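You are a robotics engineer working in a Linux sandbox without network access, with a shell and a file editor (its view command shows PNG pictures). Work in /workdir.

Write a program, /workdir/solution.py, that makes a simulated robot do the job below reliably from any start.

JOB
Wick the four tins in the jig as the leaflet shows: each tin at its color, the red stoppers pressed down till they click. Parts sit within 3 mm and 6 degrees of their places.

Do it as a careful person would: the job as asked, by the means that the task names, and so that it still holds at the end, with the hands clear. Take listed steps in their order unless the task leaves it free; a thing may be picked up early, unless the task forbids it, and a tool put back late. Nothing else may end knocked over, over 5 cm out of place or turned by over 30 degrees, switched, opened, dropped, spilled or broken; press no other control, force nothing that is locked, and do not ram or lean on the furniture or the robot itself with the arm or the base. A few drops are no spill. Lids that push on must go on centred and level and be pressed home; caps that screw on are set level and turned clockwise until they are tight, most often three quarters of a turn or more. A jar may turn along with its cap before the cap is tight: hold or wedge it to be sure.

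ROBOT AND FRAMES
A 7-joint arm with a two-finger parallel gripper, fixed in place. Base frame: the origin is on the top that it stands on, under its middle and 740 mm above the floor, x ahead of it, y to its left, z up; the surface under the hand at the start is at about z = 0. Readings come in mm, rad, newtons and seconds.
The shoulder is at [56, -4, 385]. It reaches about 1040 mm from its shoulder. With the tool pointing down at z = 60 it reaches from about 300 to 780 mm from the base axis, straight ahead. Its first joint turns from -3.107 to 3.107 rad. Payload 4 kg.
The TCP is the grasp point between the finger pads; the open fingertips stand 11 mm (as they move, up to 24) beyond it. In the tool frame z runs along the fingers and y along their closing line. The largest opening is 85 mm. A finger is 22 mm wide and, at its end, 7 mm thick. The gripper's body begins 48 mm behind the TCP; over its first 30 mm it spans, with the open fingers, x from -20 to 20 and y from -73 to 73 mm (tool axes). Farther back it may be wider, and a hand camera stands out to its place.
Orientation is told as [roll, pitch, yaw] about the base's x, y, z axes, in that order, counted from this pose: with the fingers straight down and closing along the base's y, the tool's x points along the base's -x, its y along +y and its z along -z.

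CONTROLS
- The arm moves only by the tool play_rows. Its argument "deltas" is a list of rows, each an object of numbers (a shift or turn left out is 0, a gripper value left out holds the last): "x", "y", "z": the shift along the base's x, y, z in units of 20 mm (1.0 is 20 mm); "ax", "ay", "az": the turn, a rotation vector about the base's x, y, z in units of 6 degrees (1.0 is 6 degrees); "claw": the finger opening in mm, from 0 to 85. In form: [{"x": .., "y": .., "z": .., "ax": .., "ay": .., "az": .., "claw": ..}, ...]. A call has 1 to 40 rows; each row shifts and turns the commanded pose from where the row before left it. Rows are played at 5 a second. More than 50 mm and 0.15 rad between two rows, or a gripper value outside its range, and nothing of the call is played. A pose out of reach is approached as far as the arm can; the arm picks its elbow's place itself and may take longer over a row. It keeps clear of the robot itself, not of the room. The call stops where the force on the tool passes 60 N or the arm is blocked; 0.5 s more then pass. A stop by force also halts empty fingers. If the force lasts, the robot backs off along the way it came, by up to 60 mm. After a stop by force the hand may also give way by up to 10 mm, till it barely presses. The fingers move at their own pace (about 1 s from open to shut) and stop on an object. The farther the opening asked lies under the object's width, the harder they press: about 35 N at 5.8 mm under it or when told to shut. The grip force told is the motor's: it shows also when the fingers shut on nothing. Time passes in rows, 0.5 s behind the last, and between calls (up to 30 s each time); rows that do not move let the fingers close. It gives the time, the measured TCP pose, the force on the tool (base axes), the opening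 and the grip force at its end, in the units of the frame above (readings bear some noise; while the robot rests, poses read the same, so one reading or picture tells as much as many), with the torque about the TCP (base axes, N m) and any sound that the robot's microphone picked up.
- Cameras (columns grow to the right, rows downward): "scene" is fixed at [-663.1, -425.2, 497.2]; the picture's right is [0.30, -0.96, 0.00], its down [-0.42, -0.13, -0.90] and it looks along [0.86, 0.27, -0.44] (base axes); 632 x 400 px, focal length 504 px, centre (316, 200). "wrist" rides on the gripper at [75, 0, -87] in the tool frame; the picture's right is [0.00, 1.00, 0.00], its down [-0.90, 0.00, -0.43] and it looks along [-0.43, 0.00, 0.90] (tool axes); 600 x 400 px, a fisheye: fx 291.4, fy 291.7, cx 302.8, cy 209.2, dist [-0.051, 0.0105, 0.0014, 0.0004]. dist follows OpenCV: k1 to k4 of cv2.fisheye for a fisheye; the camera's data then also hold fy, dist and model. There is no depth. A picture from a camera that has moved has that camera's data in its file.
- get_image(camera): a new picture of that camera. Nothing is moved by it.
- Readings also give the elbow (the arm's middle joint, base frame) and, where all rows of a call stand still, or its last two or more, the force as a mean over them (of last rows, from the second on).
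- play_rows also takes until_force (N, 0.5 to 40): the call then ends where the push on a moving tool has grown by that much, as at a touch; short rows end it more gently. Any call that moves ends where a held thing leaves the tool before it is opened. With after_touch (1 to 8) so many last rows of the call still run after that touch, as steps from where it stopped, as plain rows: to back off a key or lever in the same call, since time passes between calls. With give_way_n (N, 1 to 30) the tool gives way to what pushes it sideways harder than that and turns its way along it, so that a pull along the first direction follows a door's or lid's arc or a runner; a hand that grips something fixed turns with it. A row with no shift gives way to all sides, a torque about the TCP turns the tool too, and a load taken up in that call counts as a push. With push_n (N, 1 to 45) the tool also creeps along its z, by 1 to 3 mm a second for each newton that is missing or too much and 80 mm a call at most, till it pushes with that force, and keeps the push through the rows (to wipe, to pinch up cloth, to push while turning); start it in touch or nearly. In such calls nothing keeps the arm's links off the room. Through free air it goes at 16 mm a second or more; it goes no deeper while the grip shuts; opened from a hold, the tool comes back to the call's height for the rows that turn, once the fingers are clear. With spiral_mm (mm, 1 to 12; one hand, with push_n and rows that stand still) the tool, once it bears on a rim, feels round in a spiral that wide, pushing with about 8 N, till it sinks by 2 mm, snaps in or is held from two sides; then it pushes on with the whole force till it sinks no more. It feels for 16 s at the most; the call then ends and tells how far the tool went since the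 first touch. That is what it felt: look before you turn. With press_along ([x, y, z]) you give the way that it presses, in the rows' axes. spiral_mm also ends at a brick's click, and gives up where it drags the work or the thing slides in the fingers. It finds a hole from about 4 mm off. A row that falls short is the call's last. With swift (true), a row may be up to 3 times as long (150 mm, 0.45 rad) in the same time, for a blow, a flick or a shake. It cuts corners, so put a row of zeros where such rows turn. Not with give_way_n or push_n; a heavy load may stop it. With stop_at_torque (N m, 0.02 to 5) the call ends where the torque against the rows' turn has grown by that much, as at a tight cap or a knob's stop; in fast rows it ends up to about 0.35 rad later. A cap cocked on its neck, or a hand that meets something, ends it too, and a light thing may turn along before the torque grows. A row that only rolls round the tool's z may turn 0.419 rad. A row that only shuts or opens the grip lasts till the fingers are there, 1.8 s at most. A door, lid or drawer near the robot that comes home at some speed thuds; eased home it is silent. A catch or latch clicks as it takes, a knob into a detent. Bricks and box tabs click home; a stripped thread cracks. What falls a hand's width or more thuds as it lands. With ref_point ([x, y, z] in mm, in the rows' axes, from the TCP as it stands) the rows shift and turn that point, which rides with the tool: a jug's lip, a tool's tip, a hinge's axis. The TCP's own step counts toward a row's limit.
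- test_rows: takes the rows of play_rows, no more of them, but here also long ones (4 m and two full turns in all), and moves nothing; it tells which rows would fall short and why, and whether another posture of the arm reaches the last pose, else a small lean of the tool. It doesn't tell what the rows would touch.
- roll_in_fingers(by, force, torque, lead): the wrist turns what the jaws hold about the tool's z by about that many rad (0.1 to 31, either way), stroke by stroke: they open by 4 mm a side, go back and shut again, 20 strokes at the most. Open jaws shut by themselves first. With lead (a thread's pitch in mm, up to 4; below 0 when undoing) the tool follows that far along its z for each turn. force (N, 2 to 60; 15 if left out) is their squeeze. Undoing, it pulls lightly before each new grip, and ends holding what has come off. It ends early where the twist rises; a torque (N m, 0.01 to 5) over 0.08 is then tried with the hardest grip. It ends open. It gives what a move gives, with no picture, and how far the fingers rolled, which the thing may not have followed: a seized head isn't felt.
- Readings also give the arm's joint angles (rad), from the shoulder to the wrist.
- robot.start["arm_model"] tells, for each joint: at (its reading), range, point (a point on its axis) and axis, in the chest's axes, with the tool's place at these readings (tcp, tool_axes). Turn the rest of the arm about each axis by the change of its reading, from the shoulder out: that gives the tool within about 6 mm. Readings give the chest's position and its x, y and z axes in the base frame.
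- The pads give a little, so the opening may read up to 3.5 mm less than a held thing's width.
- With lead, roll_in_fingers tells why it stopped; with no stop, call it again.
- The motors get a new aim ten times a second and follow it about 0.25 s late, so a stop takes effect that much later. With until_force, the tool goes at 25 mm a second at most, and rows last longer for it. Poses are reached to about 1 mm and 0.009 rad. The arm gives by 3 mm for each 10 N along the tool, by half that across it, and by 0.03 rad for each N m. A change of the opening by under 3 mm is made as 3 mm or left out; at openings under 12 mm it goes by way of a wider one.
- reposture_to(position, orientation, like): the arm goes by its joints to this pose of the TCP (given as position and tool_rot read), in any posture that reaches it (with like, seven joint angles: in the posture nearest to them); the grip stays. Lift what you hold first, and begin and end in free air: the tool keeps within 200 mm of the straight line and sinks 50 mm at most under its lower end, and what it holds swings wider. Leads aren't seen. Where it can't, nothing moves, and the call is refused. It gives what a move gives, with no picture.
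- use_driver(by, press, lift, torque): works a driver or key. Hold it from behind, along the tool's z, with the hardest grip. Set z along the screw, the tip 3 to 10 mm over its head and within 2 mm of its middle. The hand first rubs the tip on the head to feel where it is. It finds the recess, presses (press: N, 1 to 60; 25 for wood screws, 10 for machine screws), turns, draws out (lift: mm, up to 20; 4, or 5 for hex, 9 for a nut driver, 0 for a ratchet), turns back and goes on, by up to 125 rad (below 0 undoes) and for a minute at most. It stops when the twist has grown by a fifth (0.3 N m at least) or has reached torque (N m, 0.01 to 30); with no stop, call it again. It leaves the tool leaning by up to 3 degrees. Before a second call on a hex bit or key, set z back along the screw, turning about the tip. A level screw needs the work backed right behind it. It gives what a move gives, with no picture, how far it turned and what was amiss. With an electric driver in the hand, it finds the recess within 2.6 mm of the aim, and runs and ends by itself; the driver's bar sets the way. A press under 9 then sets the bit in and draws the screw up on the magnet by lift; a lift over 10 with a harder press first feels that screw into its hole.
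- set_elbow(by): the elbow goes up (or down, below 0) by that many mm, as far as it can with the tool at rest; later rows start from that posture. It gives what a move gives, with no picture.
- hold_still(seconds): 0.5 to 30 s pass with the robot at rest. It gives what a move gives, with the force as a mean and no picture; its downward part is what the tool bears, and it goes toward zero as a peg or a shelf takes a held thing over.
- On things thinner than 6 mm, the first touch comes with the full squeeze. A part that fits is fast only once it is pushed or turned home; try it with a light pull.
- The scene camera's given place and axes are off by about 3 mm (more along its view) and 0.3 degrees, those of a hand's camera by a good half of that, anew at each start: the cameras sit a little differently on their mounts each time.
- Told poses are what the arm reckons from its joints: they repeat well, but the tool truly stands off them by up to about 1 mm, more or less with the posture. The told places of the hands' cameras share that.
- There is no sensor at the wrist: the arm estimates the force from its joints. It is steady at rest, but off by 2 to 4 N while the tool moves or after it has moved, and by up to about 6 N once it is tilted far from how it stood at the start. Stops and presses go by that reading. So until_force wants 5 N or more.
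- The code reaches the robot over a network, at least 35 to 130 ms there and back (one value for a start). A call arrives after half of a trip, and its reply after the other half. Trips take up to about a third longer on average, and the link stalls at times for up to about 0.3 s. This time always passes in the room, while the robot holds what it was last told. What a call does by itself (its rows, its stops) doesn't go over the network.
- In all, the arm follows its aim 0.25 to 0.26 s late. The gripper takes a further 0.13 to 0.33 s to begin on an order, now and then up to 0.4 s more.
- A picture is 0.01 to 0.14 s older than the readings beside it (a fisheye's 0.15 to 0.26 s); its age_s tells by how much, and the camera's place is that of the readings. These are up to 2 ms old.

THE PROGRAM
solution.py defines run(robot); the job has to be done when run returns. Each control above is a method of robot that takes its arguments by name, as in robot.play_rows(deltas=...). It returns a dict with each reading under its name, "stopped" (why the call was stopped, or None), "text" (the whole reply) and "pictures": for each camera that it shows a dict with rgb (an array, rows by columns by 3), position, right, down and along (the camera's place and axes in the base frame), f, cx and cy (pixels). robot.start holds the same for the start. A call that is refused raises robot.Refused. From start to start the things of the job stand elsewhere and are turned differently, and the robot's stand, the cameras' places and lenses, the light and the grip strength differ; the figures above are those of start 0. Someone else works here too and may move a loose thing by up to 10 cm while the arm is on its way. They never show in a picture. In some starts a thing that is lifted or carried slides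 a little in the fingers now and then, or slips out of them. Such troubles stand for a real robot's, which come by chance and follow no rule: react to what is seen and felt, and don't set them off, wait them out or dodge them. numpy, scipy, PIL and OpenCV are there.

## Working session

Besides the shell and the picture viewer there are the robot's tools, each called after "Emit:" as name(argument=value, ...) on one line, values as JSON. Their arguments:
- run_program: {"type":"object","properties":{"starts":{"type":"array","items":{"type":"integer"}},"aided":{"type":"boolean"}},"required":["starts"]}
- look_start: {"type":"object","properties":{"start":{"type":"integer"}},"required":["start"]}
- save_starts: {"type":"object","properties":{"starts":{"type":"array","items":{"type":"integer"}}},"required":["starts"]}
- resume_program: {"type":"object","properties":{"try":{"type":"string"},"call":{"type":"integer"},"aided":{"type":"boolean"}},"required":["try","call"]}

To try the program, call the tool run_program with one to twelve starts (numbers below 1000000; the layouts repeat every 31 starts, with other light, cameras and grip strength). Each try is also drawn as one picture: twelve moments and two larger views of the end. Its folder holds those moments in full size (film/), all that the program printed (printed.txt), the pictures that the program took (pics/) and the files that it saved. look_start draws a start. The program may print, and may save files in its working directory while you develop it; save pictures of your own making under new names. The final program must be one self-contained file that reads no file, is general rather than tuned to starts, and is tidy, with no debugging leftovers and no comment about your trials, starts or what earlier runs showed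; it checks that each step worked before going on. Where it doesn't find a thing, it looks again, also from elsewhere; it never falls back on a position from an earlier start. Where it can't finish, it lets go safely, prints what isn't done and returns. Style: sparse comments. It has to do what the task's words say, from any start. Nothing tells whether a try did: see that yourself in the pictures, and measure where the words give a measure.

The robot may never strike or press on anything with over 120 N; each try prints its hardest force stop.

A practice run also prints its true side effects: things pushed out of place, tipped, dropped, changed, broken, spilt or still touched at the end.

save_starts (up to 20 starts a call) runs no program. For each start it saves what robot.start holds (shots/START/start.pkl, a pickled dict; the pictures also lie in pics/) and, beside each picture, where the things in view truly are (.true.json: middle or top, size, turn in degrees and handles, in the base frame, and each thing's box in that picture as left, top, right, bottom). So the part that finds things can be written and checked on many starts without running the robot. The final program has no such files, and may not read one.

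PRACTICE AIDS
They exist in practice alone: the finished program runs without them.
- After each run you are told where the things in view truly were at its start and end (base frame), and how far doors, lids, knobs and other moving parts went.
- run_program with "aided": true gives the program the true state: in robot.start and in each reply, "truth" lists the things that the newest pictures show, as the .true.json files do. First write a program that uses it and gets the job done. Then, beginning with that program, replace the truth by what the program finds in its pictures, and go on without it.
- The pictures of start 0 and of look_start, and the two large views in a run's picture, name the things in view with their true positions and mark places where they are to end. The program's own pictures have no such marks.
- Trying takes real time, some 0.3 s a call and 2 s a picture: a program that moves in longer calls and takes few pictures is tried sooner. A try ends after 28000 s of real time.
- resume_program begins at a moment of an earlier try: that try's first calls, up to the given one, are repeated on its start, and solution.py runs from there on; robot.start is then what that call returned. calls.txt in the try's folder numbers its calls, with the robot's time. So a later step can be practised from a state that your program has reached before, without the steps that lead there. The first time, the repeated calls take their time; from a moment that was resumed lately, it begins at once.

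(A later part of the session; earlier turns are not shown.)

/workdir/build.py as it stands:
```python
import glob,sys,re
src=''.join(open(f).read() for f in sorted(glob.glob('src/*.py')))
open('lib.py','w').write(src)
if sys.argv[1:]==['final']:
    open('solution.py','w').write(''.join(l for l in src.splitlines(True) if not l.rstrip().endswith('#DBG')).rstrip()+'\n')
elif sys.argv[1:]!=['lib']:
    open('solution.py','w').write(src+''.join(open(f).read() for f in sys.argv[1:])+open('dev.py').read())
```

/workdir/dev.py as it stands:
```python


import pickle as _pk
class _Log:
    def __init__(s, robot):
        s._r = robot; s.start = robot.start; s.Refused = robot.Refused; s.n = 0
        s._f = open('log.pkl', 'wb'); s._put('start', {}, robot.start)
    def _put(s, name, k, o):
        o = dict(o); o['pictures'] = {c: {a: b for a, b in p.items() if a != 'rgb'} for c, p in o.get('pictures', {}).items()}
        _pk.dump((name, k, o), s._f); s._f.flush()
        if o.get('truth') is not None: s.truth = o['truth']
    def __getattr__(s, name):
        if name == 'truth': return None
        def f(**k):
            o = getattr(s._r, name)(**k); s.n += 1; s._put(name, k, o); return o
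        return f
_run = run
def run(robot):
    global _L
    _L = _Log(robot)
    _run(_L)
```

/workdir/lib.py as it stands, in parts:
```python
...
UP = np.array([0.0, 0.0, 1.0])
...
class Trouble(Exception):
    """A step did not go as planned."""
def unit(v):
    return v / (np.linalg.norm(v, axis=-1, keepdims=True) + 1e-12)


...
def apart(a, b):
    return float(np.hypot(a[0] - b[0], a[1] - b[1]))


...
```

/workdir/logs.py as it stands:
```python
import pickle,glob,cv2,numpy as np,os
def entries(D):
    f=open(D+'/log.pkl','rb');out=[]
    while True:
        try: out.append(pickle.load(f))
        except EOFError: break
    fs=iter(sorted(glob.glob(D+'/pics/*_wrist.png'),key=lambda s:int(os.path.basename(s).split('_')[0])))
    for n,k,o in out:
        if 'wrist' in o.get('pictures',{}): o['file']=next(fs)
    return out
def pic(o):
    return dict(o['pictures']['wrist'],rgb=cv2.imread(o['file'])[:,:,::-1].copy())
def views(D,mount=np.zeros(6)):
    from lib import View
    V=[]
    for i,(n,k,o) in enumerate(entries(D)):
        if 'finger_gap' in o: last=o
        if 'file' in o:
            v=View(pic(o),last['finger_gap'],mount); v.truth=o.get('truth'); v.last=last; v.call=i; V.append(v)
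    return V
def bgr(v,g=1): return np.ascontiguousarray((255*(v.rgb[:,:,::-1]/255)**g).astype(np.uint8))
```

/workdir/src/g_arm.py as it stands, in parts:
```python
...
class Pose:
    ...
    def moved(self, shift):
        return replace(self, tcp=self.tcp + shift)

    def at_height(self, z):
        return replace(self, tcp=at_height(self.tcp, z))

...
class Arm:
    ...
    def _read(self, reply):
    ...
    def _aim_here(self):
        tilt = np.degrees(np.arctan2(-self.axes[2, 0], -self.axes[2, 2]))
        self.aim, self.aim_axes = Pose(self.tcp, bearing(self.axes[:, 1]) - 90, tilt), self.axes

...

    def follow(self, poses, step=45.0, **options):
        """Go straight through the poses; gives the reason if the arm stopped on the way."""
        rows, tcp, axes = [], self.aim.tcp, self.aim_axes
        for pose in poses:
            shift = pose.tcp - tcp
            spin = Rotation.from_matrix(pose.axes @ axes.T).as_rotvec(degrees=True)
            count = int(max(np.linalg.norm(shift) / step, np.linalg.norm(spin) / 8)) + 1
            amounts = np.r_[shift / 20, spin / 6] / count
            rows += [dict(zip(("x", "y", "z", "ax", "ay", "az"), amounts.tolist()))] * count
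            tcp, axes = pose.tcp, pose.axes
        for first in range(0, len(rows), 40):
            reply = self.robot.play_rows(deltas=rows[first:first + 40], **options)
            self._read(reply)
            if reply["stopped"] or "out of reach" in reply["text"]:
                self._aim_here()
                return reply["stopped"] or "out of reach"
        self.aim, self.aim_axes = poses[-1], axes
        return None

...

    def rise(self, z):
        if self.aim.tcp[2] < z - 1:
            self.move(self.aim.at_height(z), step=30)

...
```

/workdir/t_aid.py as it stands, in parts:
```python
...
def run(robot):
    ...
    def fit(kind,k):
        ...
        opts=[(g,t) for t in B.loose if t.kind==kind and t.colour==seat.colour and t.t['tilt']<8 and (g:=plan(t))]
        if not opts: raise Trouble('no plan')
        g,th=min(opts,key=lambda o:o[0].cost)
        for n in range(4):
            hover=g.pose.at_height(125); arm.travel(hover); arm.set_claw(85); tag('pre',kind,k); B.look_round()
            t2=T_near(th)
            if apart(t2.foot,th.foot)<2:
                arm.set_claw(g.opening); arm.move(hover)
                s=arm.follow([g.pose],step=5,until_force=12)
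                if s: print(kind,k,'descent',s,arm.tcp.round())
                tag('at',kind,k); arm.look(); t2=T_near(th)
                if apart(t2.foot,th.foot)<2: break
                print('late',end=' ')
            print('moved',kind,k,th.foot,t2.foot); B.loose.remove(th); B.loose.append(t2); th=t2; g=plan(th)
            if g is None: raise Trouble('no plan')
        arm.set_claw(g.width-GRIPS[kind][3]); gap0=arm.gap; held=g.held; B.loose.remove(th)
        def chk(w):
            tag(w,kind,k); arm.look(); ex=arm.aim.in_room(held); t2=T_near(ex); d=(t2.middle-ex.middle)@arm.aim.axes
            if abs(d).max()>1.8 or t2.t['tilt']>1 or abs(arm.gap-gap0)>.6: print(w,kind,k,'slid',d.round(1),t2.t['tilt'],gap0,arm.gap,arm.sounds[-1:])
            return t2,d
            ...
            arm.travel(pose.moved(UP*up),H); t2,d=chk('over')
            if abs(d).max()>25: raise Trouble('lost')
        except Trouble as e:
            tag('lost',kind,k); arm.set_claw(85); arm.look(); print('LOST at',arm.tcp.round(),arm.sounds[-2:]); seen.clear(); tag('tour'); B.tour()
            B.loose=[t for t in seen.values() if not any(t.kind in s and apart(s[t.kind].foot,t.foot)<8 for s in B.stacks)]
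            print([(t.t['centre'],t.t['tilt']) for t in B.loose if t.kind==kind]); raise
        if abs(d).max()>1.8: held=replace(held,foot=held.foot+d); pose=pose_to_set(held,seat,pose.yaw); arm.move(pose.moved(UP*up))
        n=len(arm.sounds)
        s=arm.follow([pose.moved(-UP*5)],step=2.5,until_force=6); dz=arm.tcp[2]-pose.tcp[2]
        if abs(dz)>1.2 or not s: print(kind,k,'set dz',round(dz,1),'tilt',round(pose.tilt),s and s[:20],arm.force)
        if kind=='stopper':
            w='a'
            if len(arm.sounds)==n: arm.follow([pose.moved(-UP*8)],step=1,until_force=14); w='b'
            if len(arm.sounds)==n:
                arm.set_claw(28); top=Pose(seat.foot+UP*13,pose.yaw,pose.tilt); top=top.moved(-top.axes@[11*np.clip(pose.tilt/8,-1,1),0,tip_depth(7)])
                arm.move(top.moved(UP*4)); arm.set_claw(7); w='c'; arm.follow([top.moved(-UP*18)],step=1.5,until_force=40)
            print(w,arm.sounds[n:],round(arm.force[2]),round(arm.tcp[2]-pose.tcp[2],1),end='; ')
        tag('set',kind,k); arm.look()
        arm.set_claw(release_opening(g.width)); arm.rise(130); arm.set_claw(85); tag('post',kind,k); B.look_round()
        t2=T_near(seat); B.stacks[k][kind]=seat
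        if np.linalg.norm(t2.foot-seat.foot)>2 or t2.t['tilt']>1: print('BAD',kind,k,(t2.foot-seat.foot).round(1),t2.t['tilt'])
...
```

```bash
cd /workdir
cat > x1.py <<'E'
from logs import *
A=[]
for D in ('009_start1','009_start5'):
    E=[e for e in entries('runs/'+D) if e[0] in('reposture_to','play_rows')]
    for (n,k,o),(n2,k2,o2) in zip(E,E[1:]):
        if n=='reposture_to' and n2=='play_rows' and 'z' in k2['deltas'][0]:
            d=sum(np.array([r['x'],r['y'],r['z']])*20 for r in k2['deltas']); g=np.array(k['position'])
            A.append([o['position']-g,o2['position']-d-g])
A=np.array(A); print(len(A),A.mean(0).round(2),A.std(0).round(2),(A[:,1]-A[:,0]).std(0).round(2))
E
python3 x1.py
python3 - <<'E'
p='/workdir/src/g_arm.py'; s=open(p).read()
a=s.index('    def follow'); b=s.index('    def rise')
s=s[:a]+'''    def follow(self, pose, step=45.0, **options):
        """Go straight to the pose; gives the reason if the arm stopped on the way."""
        start, shift = self.aim, pose.tcp - self.aim.tcp
        spin = Rotation.from_matrix(pose.axes @ self.aim_axes.T).as_rotvec(degrees=True)
        count = min(40, int(max(np.linalg.norm(shift) / step, np.linalg.norm(spin) / 8)) + 1)
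        row = dict(zip(("x", "y", "z", "ax", "ay", "az"), (np.r_[shift / 20, spin / 6] / count).tolist()))
        reply = self.robot.play_rows(deltas=[row] * count, **options)
        self._read(reply)
        stop = reply["stopped"] or ("out of reach" if "out of reach" in reply["text"] else None)
        self.aim, self.aim_axes = pose, pose.axes
        if stop and "row's line" in stop:
            self.aim = replace(pose, tcp=start.tcp + unit(shift) * ((self.tcp - start.tcp) @ unit(shift)))
        elif stop:
            self._aim_here()
        return stop

    def move(self, pose, **options):
        stop = self.follow(pose, **options)
        if stop:
            raise Trouble(f"the arm stopped ({stop})")

    def press(self, most_force):
        """Push down harder and harder till a click is heard, then ease off."""
        start, heard = self.aim, len(self.sounds)
        # A loaded arm springs outward, so the push slants inward.
        way = -UP - at_height(start.tcp - self.shoulder, 0) / 1200
        for depth in np.arange(3.0, 36.0, 2.5):
            stop = self.follow(start.moved(way * depth), step=1.5)
            if stop or len(self.sounds) > heard or self.force[2] > most_force or start.tcp[2] - self.tcp[2] > 5:
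                break
        print("[%d %.1f %.1f]" % (self.force[2], start.tcp[2] - self.tcp[2], apart(start.tcp, self.tcp)), end="")  #DBG
        self.follow(start, step=3)

'''+s[b:]
open(p,'w').write(s)
p='/workdir/t_aid.py'; s=open(p).read()
s=s.replace("arm.follow([g.pose],","arm.follow(g.pose,").replace("arm.follow([pose.moved(-UP*5)],","arm.follow(pose.moved(-UP*5),")
s=s.replace("arm.follow([pose.moved(-UP*8)],step=1,until_force=14); w='b'","arm.press(21); w='b'")
s=s.replace("arm.follow([top.moved(-UP*18)],step=1.5,until_force=40)","arm.move(top.moved(UP*.5)); arm.press(48); arm.move(top.moved(UP*5))")
s=s.replace("print(w,arm.sounds[n:],round(arm.force[2]),round(arm.tcp[2]-pose.tcp[2],1),end='; ')","print(w,*arm.sounds[n:],end='; ')")
s=s.replace("if abs(dz)>1.2 or not s: print(kind,k,'set dz',round(dz,1),'tilt',round(pose.tilt),s and s[:20],arm.force)","if abs(dz)>2 or not s: print(kind,k,'set dz',round(dz,1),'tilt',round(pose.tilt),bool(s))")
s=s.replace("or abs(arm.gap-gap0)>.6:","or abs(arm.gap-gap0)>1.6:")
open(p,'w').write(s)
E
python3 build.py t_aid.py
```

```text
65 [[-0.07  0.02 -0.06]
 [-0.11  0.02 -0.21]] [[0.36 0.4  0.31]
 [0.4  0.33 0.39]] [0.54 0.45 0.5 ]
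```

```bash
cd /workdir && python3 - <<'E'
p='/workdir/src/g_arm.py'; s=open(p).read()
s=s.replace('''        self._aim_here()
        if reply["stopped"]:
            raise Trouble(f"the arm stopped ({reply['stopped']})")
''','''        self.aim, self.aim_axes = above, above.axes
        if reply["stopped"] or np.linalg.norm(self.tcp - above.tcp) > 5:
            self._aim_here()
            raise Trouble(f"the arm stopped ({reply['stopped']})")
''')
open(p,'w').write(s)
E
python3 build.py t_aid.py
```

```text
(no output)
```

Emit:
run_program(starts=[0,2,3,4,7,8,10,12,17,22], aided=true)

```text
start 0: the program ran to its end; ended at 811 s after 658 calls; force stops 0; side effects: none; picture: runs/011_start0/film.png
truly, at the start (base frame, mm): teal tin middle [419.0, -53.0, 21.0], turned -142.0 degrees; waxed wick middle [380.0, -102.0, 37.0], turned 75.0 degrees; wick bar middle [-59.0, -200.0, 6.0], turned 167.0 degrees; pink tin middle [462.0, 97.0, 21.0], turned -9.0 degrees; waxed wick middle [310.0, -168.0, 37.0], turned 101.0 degrees; wick bar middle [-107.0, -284.0, 6.0], turned -136.0 degrees; yellow tin middle [503.0, -138.0, 21.0], turned 34.0 degrees; waxed wick middle [273.0, -360.0, 37.0], turned 164.0 degrees; wick bar middle [56.0, -527.0, 6.0], turned 159.0 degrees; blue tin middle [331.0, 122.0, 21.0], turned -77.0 degrees; waxed wick middle [187.0, -335.0, 37.0], turned 69.0 degrees; wick bar middle [-109.0, -412.0, 6.0], turned 122.0 degrees; red wick stopper middle [204.0, -292.0, 7.0], turned -26.0 degrees; red wick stopper middle [54.0, -372.0, 7.0], turned -135.0 degrees; red wick stopper middle [52.0, -419.0, 7.0], turned 122.0 degrees; red wick stopper middle [16.0, -404.0, 7.0], turned 10.0 degrees
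truly, at the end (base frame, mm): teal tin middle [303.0, -98.0, 29.0], turned -164.0 degrees; waxed wick middle [238.0, -163.0, 49.0], turned 15.0 degrees; wick bar middle [303.0, -99.0, 51.0], turned 135.0 degrees; pink tin middle [239.0, -162.0, 29.0], turned -69.0 degrees; waxed wick middle [302.0, -99.0, 49.0], turned 109.0 degrees; wick bar middle [112.0, -289.0, 51.0], turned -45.0 degrees; yellow tin middle [175.0, -225.0, 29.0], turned -11.0 degrees; wick bar middle [238.0, -162.0, 51.0], turned 135.0 degrees; blue tin middle [111.0, -289.0, 29.0], turned -175.0 degrees; waxed wick middle [175.0, -226.0, 49.0], turned 79.0 degrees; wick bar middle [175.0, -226.0, 51.0], turned 135.0 degrees; red wick stopper middle [302.0, -99.0, 64.0], turned 37.0 degrees; red wick stopper middle [111.0, -289.0, 64.0], turned -120.0 degrees; red wick stopper middle [175.0, -226.0, 64.0], turned 145.0 degrees; red wick stopper middle [238.0, -163.0, 64.0], turned 68.0 degrees; wick rest middle [299.0, -264.0, 4.0], turned -135.0 degrees
jig [ 207.3 -194.1    0. ] 44.97 10 0.24
[13 1.1 0.2]b snap; [21 0.9 0.2][25 1.0 0.2]c snap; [18 1.5 0.7]b snap; [13 1.3 0.5]b snap;

start 2: the program crashed; ended at 640 s after 467 calls; force stops 0; side effects: none; picture: runs/011_start2/film.png
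truly, at the start (base frame, mm): teal tin middle [415.0, 548.0, 21.0], turned -85.0 degrees; waxed wick middle [343.0, 446.0, 37.0], turned -134.0 degrees; wick bar middle [181.0, -32.0, 6.0], turned 53.0 degrees; pink tin middle [130.0, 655.0, 21.0], turned -19.0 degrees; waxed wick middle [401.0, 385.0, 41.0], turned -86.0 degrees; wick bar middle [546.0, 4.0, 6.0], turned 75.0 degrees; yellow tin middle [326.0, 566.0, 21.0], turned 160.0 degrees; waxed wick middle [409.0, 230.0, 37.0], turned 9.0 degrees; wick bar middle [558.0, -82.0, 6.0], turned 174.0 degrees; blue tin middle [153.0, 522.0, 21.0], turned 149.0 degrees; waxed wick middle [360.0, 222.0, 37.0], turned -119.0 degrees; wick bar middle [247.0, 70.0, 6.0], turned 153.0 degrees; red wick stopper middle [378.0, 170.0, 7.0], turned 13.0 degrees; red wick stopper middle [412.0, 90.0, 7.0], turned -102.0 degrees; red wick stopper middle [336.0, 305.0, 7.0], turned 64.0 degrees; red wick stopper middle [348.0, 94.0, 7.0], turned 160.0 degrees
truly, at the end (base frame, mm): teal tin middle [283.0, 445.0, 29.0], turned -72.0 degrees; waxed wick middle [284.0, 446.0, 49.0], turned -137.0 degrees; wick bar middle [181.0, -32.0, 6.0], turned 53.0 degrees; pink tin middle [283.0, 356.0, 29.0], turned -41.0 degrees; waxed wick middle [284.0, 356.0, 49.0], turned -72.0 degrees; wick bar middle [284.0, 265.0, 51.0], turned -180.0 degrees; yellow tin middle [284.0, 265.0, 29.0], turned 138.0 degrees; wick bar middle [284.0, 175.0, 51.0], turned -180.0 degrees; blue tin middle [284.0, 175.0, 29.0], turned 112.0 degrees; wick bar middle [283.0, 356.0, 51.0], turned -180.0 degrees; red wick stopper middle [378.0, 170.0, 7.0], turned 13.0 degrees; red wick stopper middle [412.0, 90.0, 7.0], turned -102.0 degrees; red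 wick stopper middle [348.0, 94.0, 7.0], turned 160.0 degrees; lower mold half middle [487.0, -255.0, 17.0], turned -90.0 degrees
jig [283.5 310.7   0. ] 90.16 10 0.23
late moved tin 3 [415. 548.   0.] [491. 530.   0.]
bar 3 the arm stopped (out of reach)
bar 3 the arm stopped (out of reach)
stopper 0 the arm stopped (out of reach)
stopper 0 the arm stopped (out of reach)
stopper 1 the arm stopped (out of reach)
stopper 1 the arm stopped (out of reach)
stopper 2 the arm stopped (out of reach)
stopper 2 the arm stopped (out of reach)
Traceback (most recent call last):
  File "solution.py", line 801, in run
    _run(_L)
    ~~~~^^^^
  File "solution.py", line 780, in run
    arm.rise(250)
    ~~~~~~~~^^^^^
  File "solution.py", line 463, in rise
    self.move(self.aim.at_height(z), step=30)
    ~~~~~~~~~^^^^^^^^^^^^^^^^^^^^^^^^^^^^^^^^
  File "solution.py", line 447, in move
    raise Trouble(f"the arm stopped ({stop})")
<run_path>.Trouble: the arm stopped (out of reach)

start 3: the program crashed; ended at 526 s after 452 calls; force stops 0; side effects: none; picture: runs/011_start3/film.png
truly, at the start (base frame, mm): teal tin middle [657.0, 156.0, 21.0], turned 122.0 degrees; waxed wick middle [598.0, 109.0, 37.0], turned -129.0 degrees; wick bar middle [226.0, 32.0, 6.0], turned -106.0 degrees; pink tin middle [722.0, 346.0, 21.0], turned -135.0 degrees; waxed wick middle [572.0, 2.0, 37.0], turned 121.0 degrees; wick bar middle [272.0, -253.0, 6.0], turned 91.0 degrees; yellow tin middle [650.0, 294.0, 21.0], turned -46.0 degrees; waxed wick middle [456.0, 47.0, 37.0], turned -108.0 degrees; wick bar middle [197.0, -219.0, 6.0], turned -117.0 degrees; blue tin middle [402.0, 336.0, 21.0], turned 151.0 degrees; waxed wick middle [405.0, -119.0, 37.0],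 turned 125.0 degrees; wick bar middle [176.0, -63.0, 6.0], turned -138.0 degrees; red wick stopper middle [395.0, -44.0, 7.0], turned -153.0 degrees; red wick stopper middle [312.0, -109.0, 7.0], turned -114.0 degrees; red wick stopper middle [321.0, -184.0, 7.0], turned 146.0 degrees; red wick stopper middle [389.0, -195.0, 7.0], turned -128.0 degrees
truly, at the end (base frame, mm): teal tin middle [515.0, 185.0, 29.0], turned 137.0 degrees; waxed wick middle [514.0, 185.0, 49.0], turned -115.0 degrees; wick bar middle [451.0, 121.0, 51.0], turned -45.0 degrees; pink tin middle [451.0, 122.0, 29.0], turned -135.0 degrees; wick bar middle [324.0, -6.0, 51.0], turned 135.0 degrees; yellow tin middle [387.0, 58.0, 29.0], turned -62.0 degrees; wick bar middle [387.0, 57.0, 51.0], turned -45.0 degrees; blue tin middle [324.0, -6.0, 29.0], turned 106.0 degrees; waxed wick middle [451.0, 122.0, 49.0], turned 163.0 degrees; wick bar middle [176.0, -63.0, 6.0], turned -138.0 degrees; red wick stopper middle [395.0, -44.0, 7.0], turned -153.0 degrees; red wick stopper middle [312.0, -109.0, 7.0], turned -114.0 degrees; red wick stopper middle [321.0, -184.0, 7.0], turned 146.0 degrees; red wick stopper middle [389.0, -195.0, 7.0], turned -128.0 degrees; wick rest middle [511.0, 19.0, 4.0], turned -135.0 degrees; lower mold half middle [164.0, -454.0, 17.0], turned -135.0 degrees
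jig [418.5  89.4   0. ] 44.98 10 0.25
bar 3 the arm stopped (out of reach)
bar 3 the arm stopped (out of reach)
stopper 0 the arm stopped (out of reach)
stopper 0 the arm stopped (out of reach)
stopper 1 the arm stopped (out of reach)
stopper 1 the arm stopped (out of reach)
stopper 2 the arm stopped (out of reach)
stopper 2 the arm stopped (out of reach)
Traceback (most recent call last):
  File "solution.py", line 801, in run
    _run(_L)
    ~~~~^^^^
  File "solution.py", line 780, in run
    arm.rise(250)
    ~~~~~~~~^^^^^
  File "solution.py", line 463, in rise
    self.move(self.aim.at_height(z), step=30)
    ~~~~~~~~~^^^^^^^^^^^^^^^^^^^^^^^^^^^^^^^^
  File "solution.py", line 447, in move
    raise Trouble(f"the arm stopped ({stop})")
<run_path>.Trouble: the arm stopped (out of reach)

start 4: the program ran to its end; ended at 710 s after 590 calls; force stops 0; side effects: none; picture: runs/011_start4/film.png
truly, at the start (base frame, mm): teal tin middle [404.0, 505.0, 21.0], turned -115.0 degrees; waxed wick middle [362.0, 423.0, 37.0], turned 38.0 degrees; wick bar middle [140.0, 102.0, 6.0], turned 93.0 degrees; pink tin middle [177.0, 682.0, 21.0], turned -96.0 degrees; waxed wick middle [343.0, 289.0, 37.0], turned -110.0 degrees; wick bar middle [357.0, 96.0, 6.0], turned -8.0 degrees; yellow tin middle [450.0, 616.0, 21.0], turned -82.0 degrees; waxed wick middle [454.0, 277.0, 37.0], turned -105.0 degrees; wick bar middle [366.0, 1.0, 6.0], turned -4.0 degrees; blue tin middle [103.0, 454.0, 21.0], turned 56.0 degrees; waxed wick middle [440.0, 190.0, 37.0], turned 0.0 degrees; wick bar middle [301.0, -83.0, 6.0], turned 16.0 degrees; red wick stopper middle [396.0, 192.0, 7.0], turned 146.0 degrees; red wick stopper middle [369.0, 44.0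, 7.0], turned 59.0 degrees; red wick stopper middle [412.0, 145.0, 7.0], turned 105.0 degrees; red wick stopper middle [426.0, 44.0, 7.0], turned -28.0 degrees
truly, at the end (base frame, mm): teal tin middle [283.0, 445.0, 29.0], turned -108.0 degrees; waxed wick middle [283.0, 265.0, 49.0], turned 33.0 degrees; wick bar middle [140.0, 102.0, 6.0], turned 93.0 degrees; pink tin middle [283.0, 355.0, 29.0], turned -119.0 degrees; waxed wick middle [283.0, 175.0, 49.0], turned -109.0 degrees; wick bar middle [283.0, 175.0, 51.0], turned 0.0 degrees; yellow tin middle [283.0, 265.0, 29.0], turned 123.0 degrees; waxed wick middle [283.0, 355.0, 49.0], turned -81.0 degrees; wick bar middle [283.0, 355.0, 51.0], turned 0.0 degrees; blue tin middle [283.0, 175.0, 29.0], turned 4.0 degrees; waxed wick middle [283.0, 445.0, 49.0], turned 28.0 degrees; wick bar middle [283.0, 265.0, 51.0], turned 0.0 degrees; red wick stopper middle [396.0, 192.0, 7.0], turned 146.0 degrees; red wick stopper middle [283.0, 265.0, 64.0], turned 98.0 degrees; red wick stopper middle [283.0, 175.0, 64.0], turned 126.0 degrees; red wick stopper middle [283.0, 355.0, 64.0], turned 27.0 degrees
jig [283.3 310.    0. ] 90.01 10 0.23
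late moved tin 1 [450. 616.   0.] [498. 564.  13.]
moved tin 1 [498. 564.  13.] [511. 552.   0.]
bar 3 no plan
bar 3 no plan
[24 1.9 0.2]b snap; [22 1.6 0.7]b snap; [16 1.2 0.4]b snap;

start 7: the program ran to its end; ended at 793 s after 660 calls; force stops 0; side effects: none; picture: runs/011_start7/film.png
truly, at the start (base frame, mm): teal tin middle [368.0, 462.0, 21.0], turned 10.0 degrees; waxed wick middle [350.0, 563.0, 37.0], turned -68.0 degrees; wick bar middle [487.0, -57.0, 6.0], turned 99.0 degrees; pink tin middle [240.0, 704.0, 21.0], turned -10.0 degrees; waxed wick middle [453.0, 337.0, 37.0], turned -149.0 degrees; wick bar middle [305.0, 39.0, 6.0], turned -59.0 degrees; yellow tin middle [340.0, 656.0, 21.0], turned -83.0 degrees; waxed wick middle [357.0, 335.0, 37.0], turned 176.0 degrees; wick bar middle [410.0, -23.0, 6.0], turned 160.0 degrees; blue tin middle [191.0, 591.0, 21.0], turned -38.0 degrees; waxed wick middle [347.0, 263.0, 37.0], turned -172.0 degrees; wick bar middle [193.0, -58.0, 6.0], turned -10.0 degrees; red wick stopper middle [350.0, 172.0, 7.0], turned -30.0 degrees; red wick stopper middle [450.0, 82.0, 7.0], turned -66.0 degrees; red wick stopper middle [370.0, 99.0, 7.0], turned -86.0 degrees; red wick stopper middle [429.0, 151.0, 7.0], turned -104.0 degrees
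truly, at the end (base frame, mm): teal tin middle [283.0, 445.0, 29.0], turned 10.0 degrees; waxed wick middle [283.0, 265.0, 49.0], turned -101.0 degrees; wick bar middle [283.0, 265.0, 51.0], turned -180.0 degrees; pink tin middle [283.0, 355.0, 29.0], turned -35.0 degrees; waxed wick middle [284.0, 355.0, 49.0], turned -125.0 degrees; wick bar middle [284.0, 355.0, 51.0], turned 0.0 degrees; yellow tin middle [283.0, 265.0, 29.0], turned -106.0 degrees; wick bar middle [282.0, 175.0, 51.0], turned 180.0 degrees; blue tin middle [283.0, 175.0, 29.0], turned -83.0 degrees; waxed wick middle [283.0, 176.0, 49.0], turned -175.0 degrees; wick bar middle [285.0, 444.0, 51.0], turned 0.0 degrees; red wick stopper middle [285.0, 445.0, 64.0], turned 5.0 degrees; red wick stopper middle [284.0, 355.0, 64.0], turned -23.0 degrees; red wick stopper middle [283.0, 176.0, 64.0], turned -73.0 degrees; red wick stopper middle [283.0, 265.0, 64.0], turned -83.0 degrees; wick rest middle [424.0, 309.0, 4.0], turned -82.0 degrees
truly, parts that move: light switch rocker turns from -7 (shut) to 7 (open) degrees: 7 at the start, 7 to 7 on the way, 7 at the end
jig [283.6 310.4   0. ] 89.99 10 0.25
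[17 1.5 0.2]b snap; lift stopper 1 slid [-0.8 -0.6  2.4] 0 14.1 14.1 ['snap']
[20 1.6 0.2]b snap; [22 2.0 0.4]b snap; [22 1.5 1.4][27 0.8 0.9]c snap;

start 8: the program ran to its end; ended at 841 s after 684 calls; force stops 0; side effects: none; picture: runs/011_start8/film.png
truly, at the start (base frame, mm): teal tin middle [445.0, 503.0, 21.0], turned -91.0 degrees; waxed wick middle [364.0, 425.0, 37.0], turned 78.0 degrees; wick bar middle [345.0, -35.0, 6.0], turned 14.0 degrees; pink tin middle [173.0, 591.0, 21.0], turned 47.0 degrees; waxed wick middle [374.0, 476.0, 37.0], turned 55.0 degrees; wick bar middle [185.0, -101.0, 6.0], turned -22.0 degrees; yellow tin middle [377.0, 605.0, 21.0], turned 39.0 degrees; waxed wick middle [339.0, 320.0, 37.0], turned -104.0 degrees; wick bar middle [150.0, 72.0, 6.0], turned -87.0 degrees; blue tin middle [270.0, 575.0, 21.0], turned 38.0 degrees; waxed wick middle [356.0, 259.0, 37.0], turned -23.0 degrees; wick bar middle [377.0, 35.0, 6.0], turned -180.0 degrees; red wick stopper middle [378.0, 159.0, 7.0], turned 84.0 degrees; red wick stopper middle [452.0, 85.0, 7.0], turned -172.0 degrees; red wick stopper middle [346.0, 89.0, 7.0], turned -160.0 degrees; red wick stopper middle [449.0, 173.0, 7.0], turned -166.0 degrees
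truly, at the end (base frame, mm): teal tin middle [283.0, 444.0, 29.0], turned -85.0 degrees; waxed wick middle [282.0, 174.0, 49.0], turned 59.0 degrees; wick bar middle [281.0, 265.0, 51.0], turned 0.0 degrees; pink tin middle [282.0, 355.0, 29.0], turned 55.0 degrees; waxed wick middle [282.0, 265.0, 49.0], turned 56.0 degrees; wick bar middle [282.0, 354.0, 51.0], turned 180.0 degrees; yellow tin middle [282.0, 265.0, 29.0], turned 24.0 degrees; waxed wick middle [283.0, 355.0, 49.0], turned -95.0 degrees; wick bar middle [282.0, 444.0, 51.0], turned 1.0 degrees; blue tin middle [282.0, 175.0, 29.0], turned 0.0 degrees; waxed wick middle [283.0, 444.0, 49.0], turned -3.0 degrees; wick bar middle [282.0, 175.0, 51.0], turned -180.0 degrees; red wick stopper middle [282.0, 265.0, 64.0], turned 114.0 degrees; red wick stopper middle [283.0, 355.0, 64.0], turned -127.0 degrees; red wick stopper middle [282.0, 174.0, 64.0], turned -144.0 degrees; red wick stopper middle [283.0, 444.0, 64.0], turned -128.0 degrees
jig [281.9 309.4   0. ] 89.99 10 0.23
[19 1.5 0.3]b snap; [23 1.3 0.5][24 1.1 0.5]c snap; [22 1.0 0.2][23 1.0 0.5]c snap; [21 1.0 0.4][24 1.2 0.9]c snap;

start 10: the program crashed; ended at 612 s after 470 calls; force stops 0; side effects: none; picture: runs/011_start10/film.png
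truly, at the start (base frame, mm): teal tin middle [412.0, 433.0, 21.0], turned -178.0 degrees; waxed wick middle [362.0, 364.0, 37.0], turned -85.0 degrees; wick bar middle [190.0, 17.0, 6.0], turned 111.0 degrees; pink tin middle [128.0, 551.0, 21.0], turned 57.0 degrees; waxed wick middle [361.0, 275.0, 37.0], turned 105.0 degrees; wick bar middle [140.0, -99.0, 6.0], turned -136.0 degrees; yellow tin middle [315.0, 591.0, 21.0], turned 107.0 degrees; waxed wick middle [354.0, 142.0, 37.0], turned -80.0 degrees; wick bar middle [285.0, -96.0, 6.0], turned 125.0 degrees; blue tin middle [272.0, 480.0, 21.0], turned 148.0 degrees; waxed wick middle [346.0, 99.0, 37.0], turned 111.0 degrees; wick bar middle [431.0, -85.0, 6.0], turned -174.0 degrees; red wick stopper middle [385.0, 66.0, 7.0], turned -98.0 degrees; red wick stopper middle [372.0, 8.0, 7.0], turned -142.0 degrees; red wick stopper middle [404.0, 100.0, 7.0], turned -76.0 degrees; red wick stopper middle [542.0, -2.0, 7.0], turned 163.0 degrees
truly, at the end (base frame, mm): teal tin middle [283.0, 346.0, 29.0], turned -171.0 degrees; wick bar middle [283.0, 255.0, 51.0], turned 180.0 degrees; pink tin middle [283.0, 255.0, 29.0], turned 11.0 degrees; wick bar middle [140.0, -99.0, 6.0], turned -136.0 degrees; yellow tin middle [283.0, 166.0, 29.0], turned 70.0 degrees; wick bar middle [283.0, 165.0, 51.0], turned 180.0 degrees; blue tin middle [282.0, 75.0, 29.0], turned 94.0 degrees; waxed wick middle [283.0, 345.0, 49.0], turned 147.0 degrees; wick bar middle [283.0, 75.0, 51.0], turned -180.0 degrees; red wick stopper middle [385.0, 66.0, 7.0], turned -98.0 degrees; red wick stopper middle [372.0, 8.0, 7.0], turned -142.0 degrees; red wick stopper middle [404.0, 100.0, 7.0], turned -76.0 degrees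; wick rest middle [398.0, 225.0, 4.0], turned -90.0 degrees
jig [282.8 209.8   0. ] 89.86 10 0.23
late moved tin 2 [128. 551.   0.] [ 56. 483.   0.]
bar 3 the arm stopped (out of reach)
bar 3 the arm stopped (out of reach)
stopper 0 the arm stopped (out of reach)
stopper 0 the arm stopped (out of reach)
stopper 1 the arm stopped (out of reach)
stopper 1 the arm stopped (out of reach)
stopper 2 the arm stopped (out of reach)
stopper 2 the arm stopped (out of reach)
Traceback (most recent call last):
  File "solution.py", line 801, in run
    _run(_L)
    ~~~~^^^^
  File "solution.py", line 780, in run
    arm.rise(250)
    ~~~~~~~~^^^^^
  File "solution.py", line 463, in rise
    self.move(self.aim.at_height(z), step=30)
    ~~~~~~~~~^^^^^^^^^^^^^^^^^^^^^^^^^^^^^^^^
  File "solution.py", line 447, in move
    raise Trouble(f"the arm stopped ({stop})")
<run_path>.Trouble: the arm stopped (out of reach)

start 12: the program ran to its end; ended at 683 s after 535 calls; force stops 0; side effects: none; picture: runs/011_start12/film.png
truly, at the start (base frame, mm): teal tin middle [399.0, 507.0, 21.0], turned 94.0 degrees; waxed wick middle [417.0, 394.0, 41.0], turned -87.0 degrees; wick bar middle [527.0, 50.0, 6.0], turned 155.0 degrees; pink tin middle [252.0, 708.0, 21.0], turned -100.0 degrees; waxed wick middle [365.0, 338.0, 37.0], turned 113.0 degrees; wick bar middle [338.0, -57.0, 6.0], turned 14.0 degrees; yellow tin middle [443.0, 630.0, 21.0], turned -91.0 degrees; waxed wick middle [352.0, 262.0, 37.0], turned -176.0 degrees; wick bar middle [174.0, 84.0, 6.0], turned -41.0 degrees; blue tin middle [218.0, 567.0, 21.0], turned 84.0 degrees; waxed wick middle [354.0, 215.0, 37.0], turned -143.0 degrees; wick bar middle [407.0, 154.0, 6.0], turned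 -30.0 degrees; red wick stopper middle [393.0, 61.0, 7.0], turned 165.0 degrees; red wick stopper middle [294.0, 41.0, 7.0], turned -174.0 degrees; red wick stopper middle [396.0, -1.0, 7.0], turned 129.0 degrees; red wick stopper middle [323.0, 84.0, 7.0], turned -127.0 degrees
truly, at the end (base frame, mm): teal tin middle [283.0, 446.0, 29.0], turned 101.0 degrees; waxed wick middle [283.0, 266.0, 49.0], turned -91.0 degrees; wick bar middle [527.0, 50.0, 6.0], turned 155.0 degrees; pink tin middle [283.0, 355.0, 29.0], turned -115.0 degrees; waxed wick middle [282.0, 355.0, 49.0], turned 127.0 degrees; wick bar middle [282.0, 175.0, 51.0], turned 0.0 degrees; yellow tin middle [283.0, 265.0, 29.0], turned 11.0 degrees; waxed wick middle [282.0, 446.0, 49.0], turned -161.0 degrees; wick bar middle [174.0, 84.0, 6.0], turned -41.0 degrees; blue tin middle [282.0, 175.0, 29.0], turned 54.0 degrees; waxed wick middle [282.0, 175.0, 49.0], turned -135.0 degrees; wick bar middle [282.0, 265.0, 51.0], turned 0.0 degrees; red wick stopper middle [393.0, 61.0, 7.0], turned 165.0 degrees; red wick stopper middle [294.0, 41.0, 7.0], turned -174.0 degrees; red wick stopper middle [282.0, 175.0, 64.0], turned 174.0 degrees; red wick stopper middle [283.0, 266.0, 64.0], turned -110.0 degrees
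jig [282.7 309.7   0. ] 89.88 10 0.26
late moved tin 1 [443. 630.   0.] [480. 697.   0.]
tin 1 set dz 6.4 tilt 20 True
bar 2 the arm stopped (the arm was blocked (hand on something outside); the commanded pose is now the measured one)
bar 2 the arm stopped (the arm was blocked (hand on something outside); the commanded pose is now the measured one)
bar 3 the arm stopped (the arm was blocked (hand on something outside); the commanded pose is now the measured one)
bar 3 the arm stopped (the arm was blocked (hand on something outside); the commanded pose is now the measured one)
[24 1.2 0.1][26 0.8 0.6]c snap; [24 1.5 0.6][26 1.0 0.8]c snap;

start 17: the program crashed; ended at 571 s after 458 calls; force stops 0; side effects: none; picture: runs/011_start17/film.png
truly, at the start (base frame, mm): teal tin middle [398.0, 552.0, 21.0], turned -146.0 degrees; waxed wick middle [359.0, 424.0, 37.0], turned -61.0 degrees; wick bar middle [425.0, 196.0, 6.0], turned -11.0 degrees; pink tin middle [287.0, 701.0, 21.0], turned -89.0 degrees; waxed wick middle [398.0, 400.0, 41.0], turned -90.0 degrees; wick bar middle [163.0, -9.0, 6.0], turned 51.0 degrees; yellow tin middle [415.0, 698.0, 21.0], turned 16.0 degrees; waxed wick middle [461.0, 302.0, 37.0], turned 41.0 degrees; wick bar middle [409.0, 80.0, 6.0], turned 107.0 degrees; blue tin middle [196.0, 556.0, 21.0], turned -20.0 degrees; waxed wick middle [340.0, 269.0, 37.0], turned 64.0 degrees; wick bar middle [341.0, -9.0, 6.0], turned -6.0 degrees; red wick stopper middle [384.0, 238.0, 7.0], turned 137.0 degrees; red wick stopper middle [260.0, 88.0, 7.0], turned 99.0 degrees; red wick stopper middle [341.0, 204.0, 7.0], turned 116.0 degrees; red wick stopper middle [533.0, 111.0, 7.0], turned -79.0 degrees
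truly, at the end (base frame, mm): wick bar middle [284.0, 315.0, 51.0], turned 0.0 degrees; wick bar middle [163.0, -9.0, 6.0], turned 51.0 degrees; blue tin middle [283.0, 225.0, 29.0], turned -42.0 degrees; wick bar middle [283.0, 225.0, 51.0], turned 0.0 degrees; red wick stopper middle [384.0, 238.0, 7.0], turned 137.0 degrees; red wick stopper middle [260.0, 88.0, 7.0], turned 99.0 degrees; red wick stopper middle [341.0, 204.0, 7.0], turned 116.0 degrees; red wick stopper middle [533.0, 111.0, 7.0], turned -79.0 degrees; lower mold half middle [487.0, -205.0, 17.0], turned -90.0 degrees
jig [283.  359.8   0. ] 90.04 10 0.24
bar 3 the arm stopped (out of reach)
bar 3 the arm stopped (out of reach)
stopper 0 the arm stopped (out of reach)
stopper 0 the arm stopped (out of reach)
stopper 1 the arm stopped (out of reach)
stopper 1 the arm stopped (out of reach)
stopper 2 the arm stopped (out of reach)
stopper 2 the arm stopped (out of reach)
Traceback (most recent call last):
  File "solution.py", line 801, in run
    _run(_L)
    ~~~~^^^^
  File "solution.py", line 780, in run
    arm.rise(250)
    ~~~~~~~~^^^^^
  File "solution.py", line 463, in rise
    self.move(self.aim.at_height(z), step=30)
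    ~~~~~~~~~^^^^^^^^^^^^^^^^^^^^^^^^^^^^^^^^
  File "solution.py", line 447, in move
    raise Trouble(f"the arm stopped ({stop})")
<run_path>.Trouble: the arm stopped (out of reach)

start 22: the program ran to its end; ended at 766 s after 663 calls; force stops 0; side effects: none; picture: runs/011_start22/film.png
truly, at the start (base frame, mm): teal tin middle [365.0, 407.0, 21.0], turned 162.0 degrees; waxed wick middle [398.0, 300.0, 41.0], turned -90.0 degrees; wick bar middle [336.0, 226.0, 6.0], turned 91.0 degrees; pink tin middle [261.0, 566.0, 21.0], turned -73.0 degrees; waxed wick middle [398.0, 250.0, 41.0], turned -90.0 degrees; wick bar middle [503.0, -82.0, 6.0], turned -62.0 degrees; yellow tin middle [450.0, 538.0, 21.0], turned -63.0 degrees; waxed wick middle [454.0, 215.0, 37.0], turned 127.0 degrees; wick bar middle [137.0, -155.0, 6.0], turned -129.0 degrees; blue tin middle [236.0, 463.0, 21.0], turned -87.0 degrees; waxed wick middle [446.0, 147.0, 37.0], turned 61.0 degrees; wick bar middle [366.0, -182.0, 6.0], turned 172.0 degrees; red wick stopper middle [375.0, 76.0, 7.0], turned 118.0 degrees; red wick stopper middle [390.0, 8.0, 7.0], turned -156.0 degrees; red wick stopper middle [438.0, 63.0, 7.0], turned -67.0 degrees; red wick stopper middle [379.0, -34.0, 7.0], turned -146.0 degrees
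truly, at the end (base frame, mm): teal tin middle [283.0, 345.0, 29.0], turned 169.0 degrees; waxed wick middle [283.0, 345.0, 49.0], turned -77.0 degrees; wick bar middle [283.0, 345.0, 51.0], turned 180.0 degrees; pink tin middle [283.0, 255.0, 29.0], turned -96.0 degrees; wick bar middle [283.0, 165.0, 51.0], turned 0.0 degrees; yellow tin middle [283.0, 165.0, 29.0], turned -86.0 degrees; waxed wick middle [283.0, 165.0, 49.0], turned 150.0 degrees; wick bar middle [283.0, 254.0, 51.0], turned 0.0 degrees; blue tin middle [283.0, 75.0, 29.0], turned -136.0 degrees; waxed wick middle [283.0, 255.0, 49.0], turned 84.0 degrees; wick bar middle [283.0, 75.0, 51.0], turned 180.0 degrees; red wick stopper middle [283.0, 75.0, 64.0], turned 120.0 degrees; red wick stopper middle [283.0, 165.0, 64.0], turned -119.0 degrees; red wick stopper middle [283.0, 345.0, 64.0], turned -23.0 degrees; red wick stopper middle [283.0, 255.0, 64.0], turned -94.0 degrees; wick rest middle [398.0, 225.0, 4.0], turned -90.0 degrees
jig [283.  210.2   0. ] 90.03 10 0.26
lift tin 0 slid [0.1 0.  2. ] 0 58.5 58.5 []
[12 1.2 0.3]b snap; [25 1.0 0.6][27 1.2 0.5]c snap; [23 1.1 0.4][28 1.2 0.8]c snap; [14 1.2 0.3]b snap;
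```

```bash
cd /workdir
cat > x1.py <<'E'
from logs import *; from lib import *
for s in (2,3,10,17,12):
    E=[e for e in entries('runs/011_start%d'%s) if e[0] in('reposture_to','play_rows')]
    i=next(i for i,e in enumerate(E) if 'out of reach' in e[2]['text'] or 'blocked' in e[2]['text'])
    print(s)
    j=max(j for j in range(i) if E[j][0]=='reposture_to')
    for n,k,o in [E[j]]+E[i-1:i+2]:
        d=sum(np.array([r.get(a,0) for a in 'xyz'])*20 for r in k.get('deltas',[]))
        print('  ',n[:4],np.round(d),np.round(o['position']),np.degrees(o['joint angles']).round().astype(int),round(o['finger_gap']),np.round(o['contact_force']),[l[:110] for l in o['text'].split('\n') if 'reach' in l or 'block' in l or 'allow' in l])
E
python3 x1.py
```

```text
2
   repo 0 [188. -23. 164.] [ 28  35   1 140  23  40   3] 85 [ 1. -0.  1.] []
   play [0 0 0] [188. -23. 124.] [ 30  44   3 141  26  31   0] 85 [ 2.  1. -1.] ["joints allow a turn about the tool's z of: [5.411, -4.363]"]
   play [-34.  29.   0.] [157.   3. 124.] [ 36  44   0 143  22  29  -6] 85 [ 2. -0. -2.] ["out of reach, approached as far as the arm can: row 1 (row 1: the arm would meet the robot's body; short by 4.", "joints allow a turn about the tool's z of: [1.745, 0.0]"]
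   play [ 0.  0. 41.] [157.   3. 131.] [ 35  43  -1 143  21  31  -5] 85 [ 1.  0. -3.] ["out of reach, approached as far as the arm can: row 1 (row 1: the arm would meet the robot's body; short by 14", "joints allow a turn about the tool's z of: [1.745, 0.0]"]
3
   repo 0 [182. -52. 165.] [ 27  38   0 142  31  40   0] 85 [ 2.  0. -0.] []
   play [0 0 0] [183. -53. 125.] [ 29  47   3 142  35  31  -5] 85 [ 1. -1.  0.] ["joints allow a turn about the tool's z of: [5.411, -4.363]"]
   play [-25.  33.   0.] [161. -24. 125.] [ 34  47  -1 143  30  31  -9] 85 [ 1. -1. -0.] ["out of reach, approached as far as the arm can: row 1 (row 1: the arm would meet the robot's body; short by 7.", "joints allow a turn about the tool's z of: [1.92, 0.0]"]
   play [ 0.  0. 40.] [162. -24. 128.] [ 33  46  -1 143  30  32  -8] 85 [ 0. -1. -1.] ["out of reach, approached as far as the arm can: row 1 (row 1: the arm would meet the robot's body; short by 16", "joints allow a turn about the tool's z of: [1.92, 0.0]"]
10
   repo 0 [151. -93. 165.] [  1  38   1 141  28  41   1] 85 [-2.  1.  0.] []
   play [0 0 0] [151. -93. 125.] [  3  47   3 141  31  33  -3] 85 [-1.  2. -0.] ["joints allow a turn about the tool's z of: [5.411, -4.363]"]
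   play [-15.  40.   0.] [140. -66. 125.] [  7  47   0 142  27  32  -6] 85 [0. 0. 0.] ["out of reach, approached as far as the arm can: row 1 (row 1: the arm would meet the robot's body; short by 14", "joints allow a turn about the tool's z of: [1.92, 0.0]"]
   play [ 0.  0. 40.] [140. -66. 131.] [  7  46   0 142  27  33  -6] 85 [ 0.  3. -1.] ["out of reach, approached as far as the arm can: row 1 (row 1: the arm would meet the robot's body; short by 14", "joints allow a turn about the tool's z of: [1.92, 0.0]"]
17
   repo 0 [170.  -1. 165.] [ 31  35   0 140  18  40   2] 85 [1. 2. 2.] []
   play [0 0 0] [170.   0. 125.] [ 33  44   1 141  20  31  -1] 85 [-0.  2.  2.] ["joints allow a turn about the tool's z of: [5.411, -4.538]"]
   play [-35.  28.   0.] [142.  23. 124.] [ 39  44  -2 142  16  30  -5] 85 [1. 2. 1.] ["out of reach, approached as far as the arm can: row 1 (row 1: the arm would meet the robot's body; short by 8.", "joints allow a turn about the tool's z of: [0.175, 0.0]"]
   play [ 0.  0. 41.] [142.  23. 130.] [ 38  43  -2 143  16  31  -5] 85 [1. 2. 1.] ["out of reach, approached as far as the arm can: row 1 (row 1: the arm would meet the robot's body; short by 15", "joints allow a turn about the tool's z of: [1.222, 0.0]"]
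12
   repo 0 [283. 265. 165.] [ 50  29   0 124   0  27 -50] 16 [ 0. -0.  0.] []
   play [ 0.  0. 35.] [282. 220. 165.] [ 44  26   0 130   0  24 -45] 85 [-1. -1. -2.] ["joints allow a turn about the tool's z of: [3.491, -5.061]"]
   repo 0 [522.  73. 163.] [  2  56   0  70 -11  81 -21] 85 [ 1. -0. -2.] ['stopped: the arm was blocked (hand on something outside); the commanded pose is now the measured one']
   play [0. 0. 2.] [522.  72. 165.] [  1  56  -1  71 -11  80 -20] 85 [-0.  1. -2.] ["joints allow a turn about the tool's z of: [3.142, -4.189]"]
```

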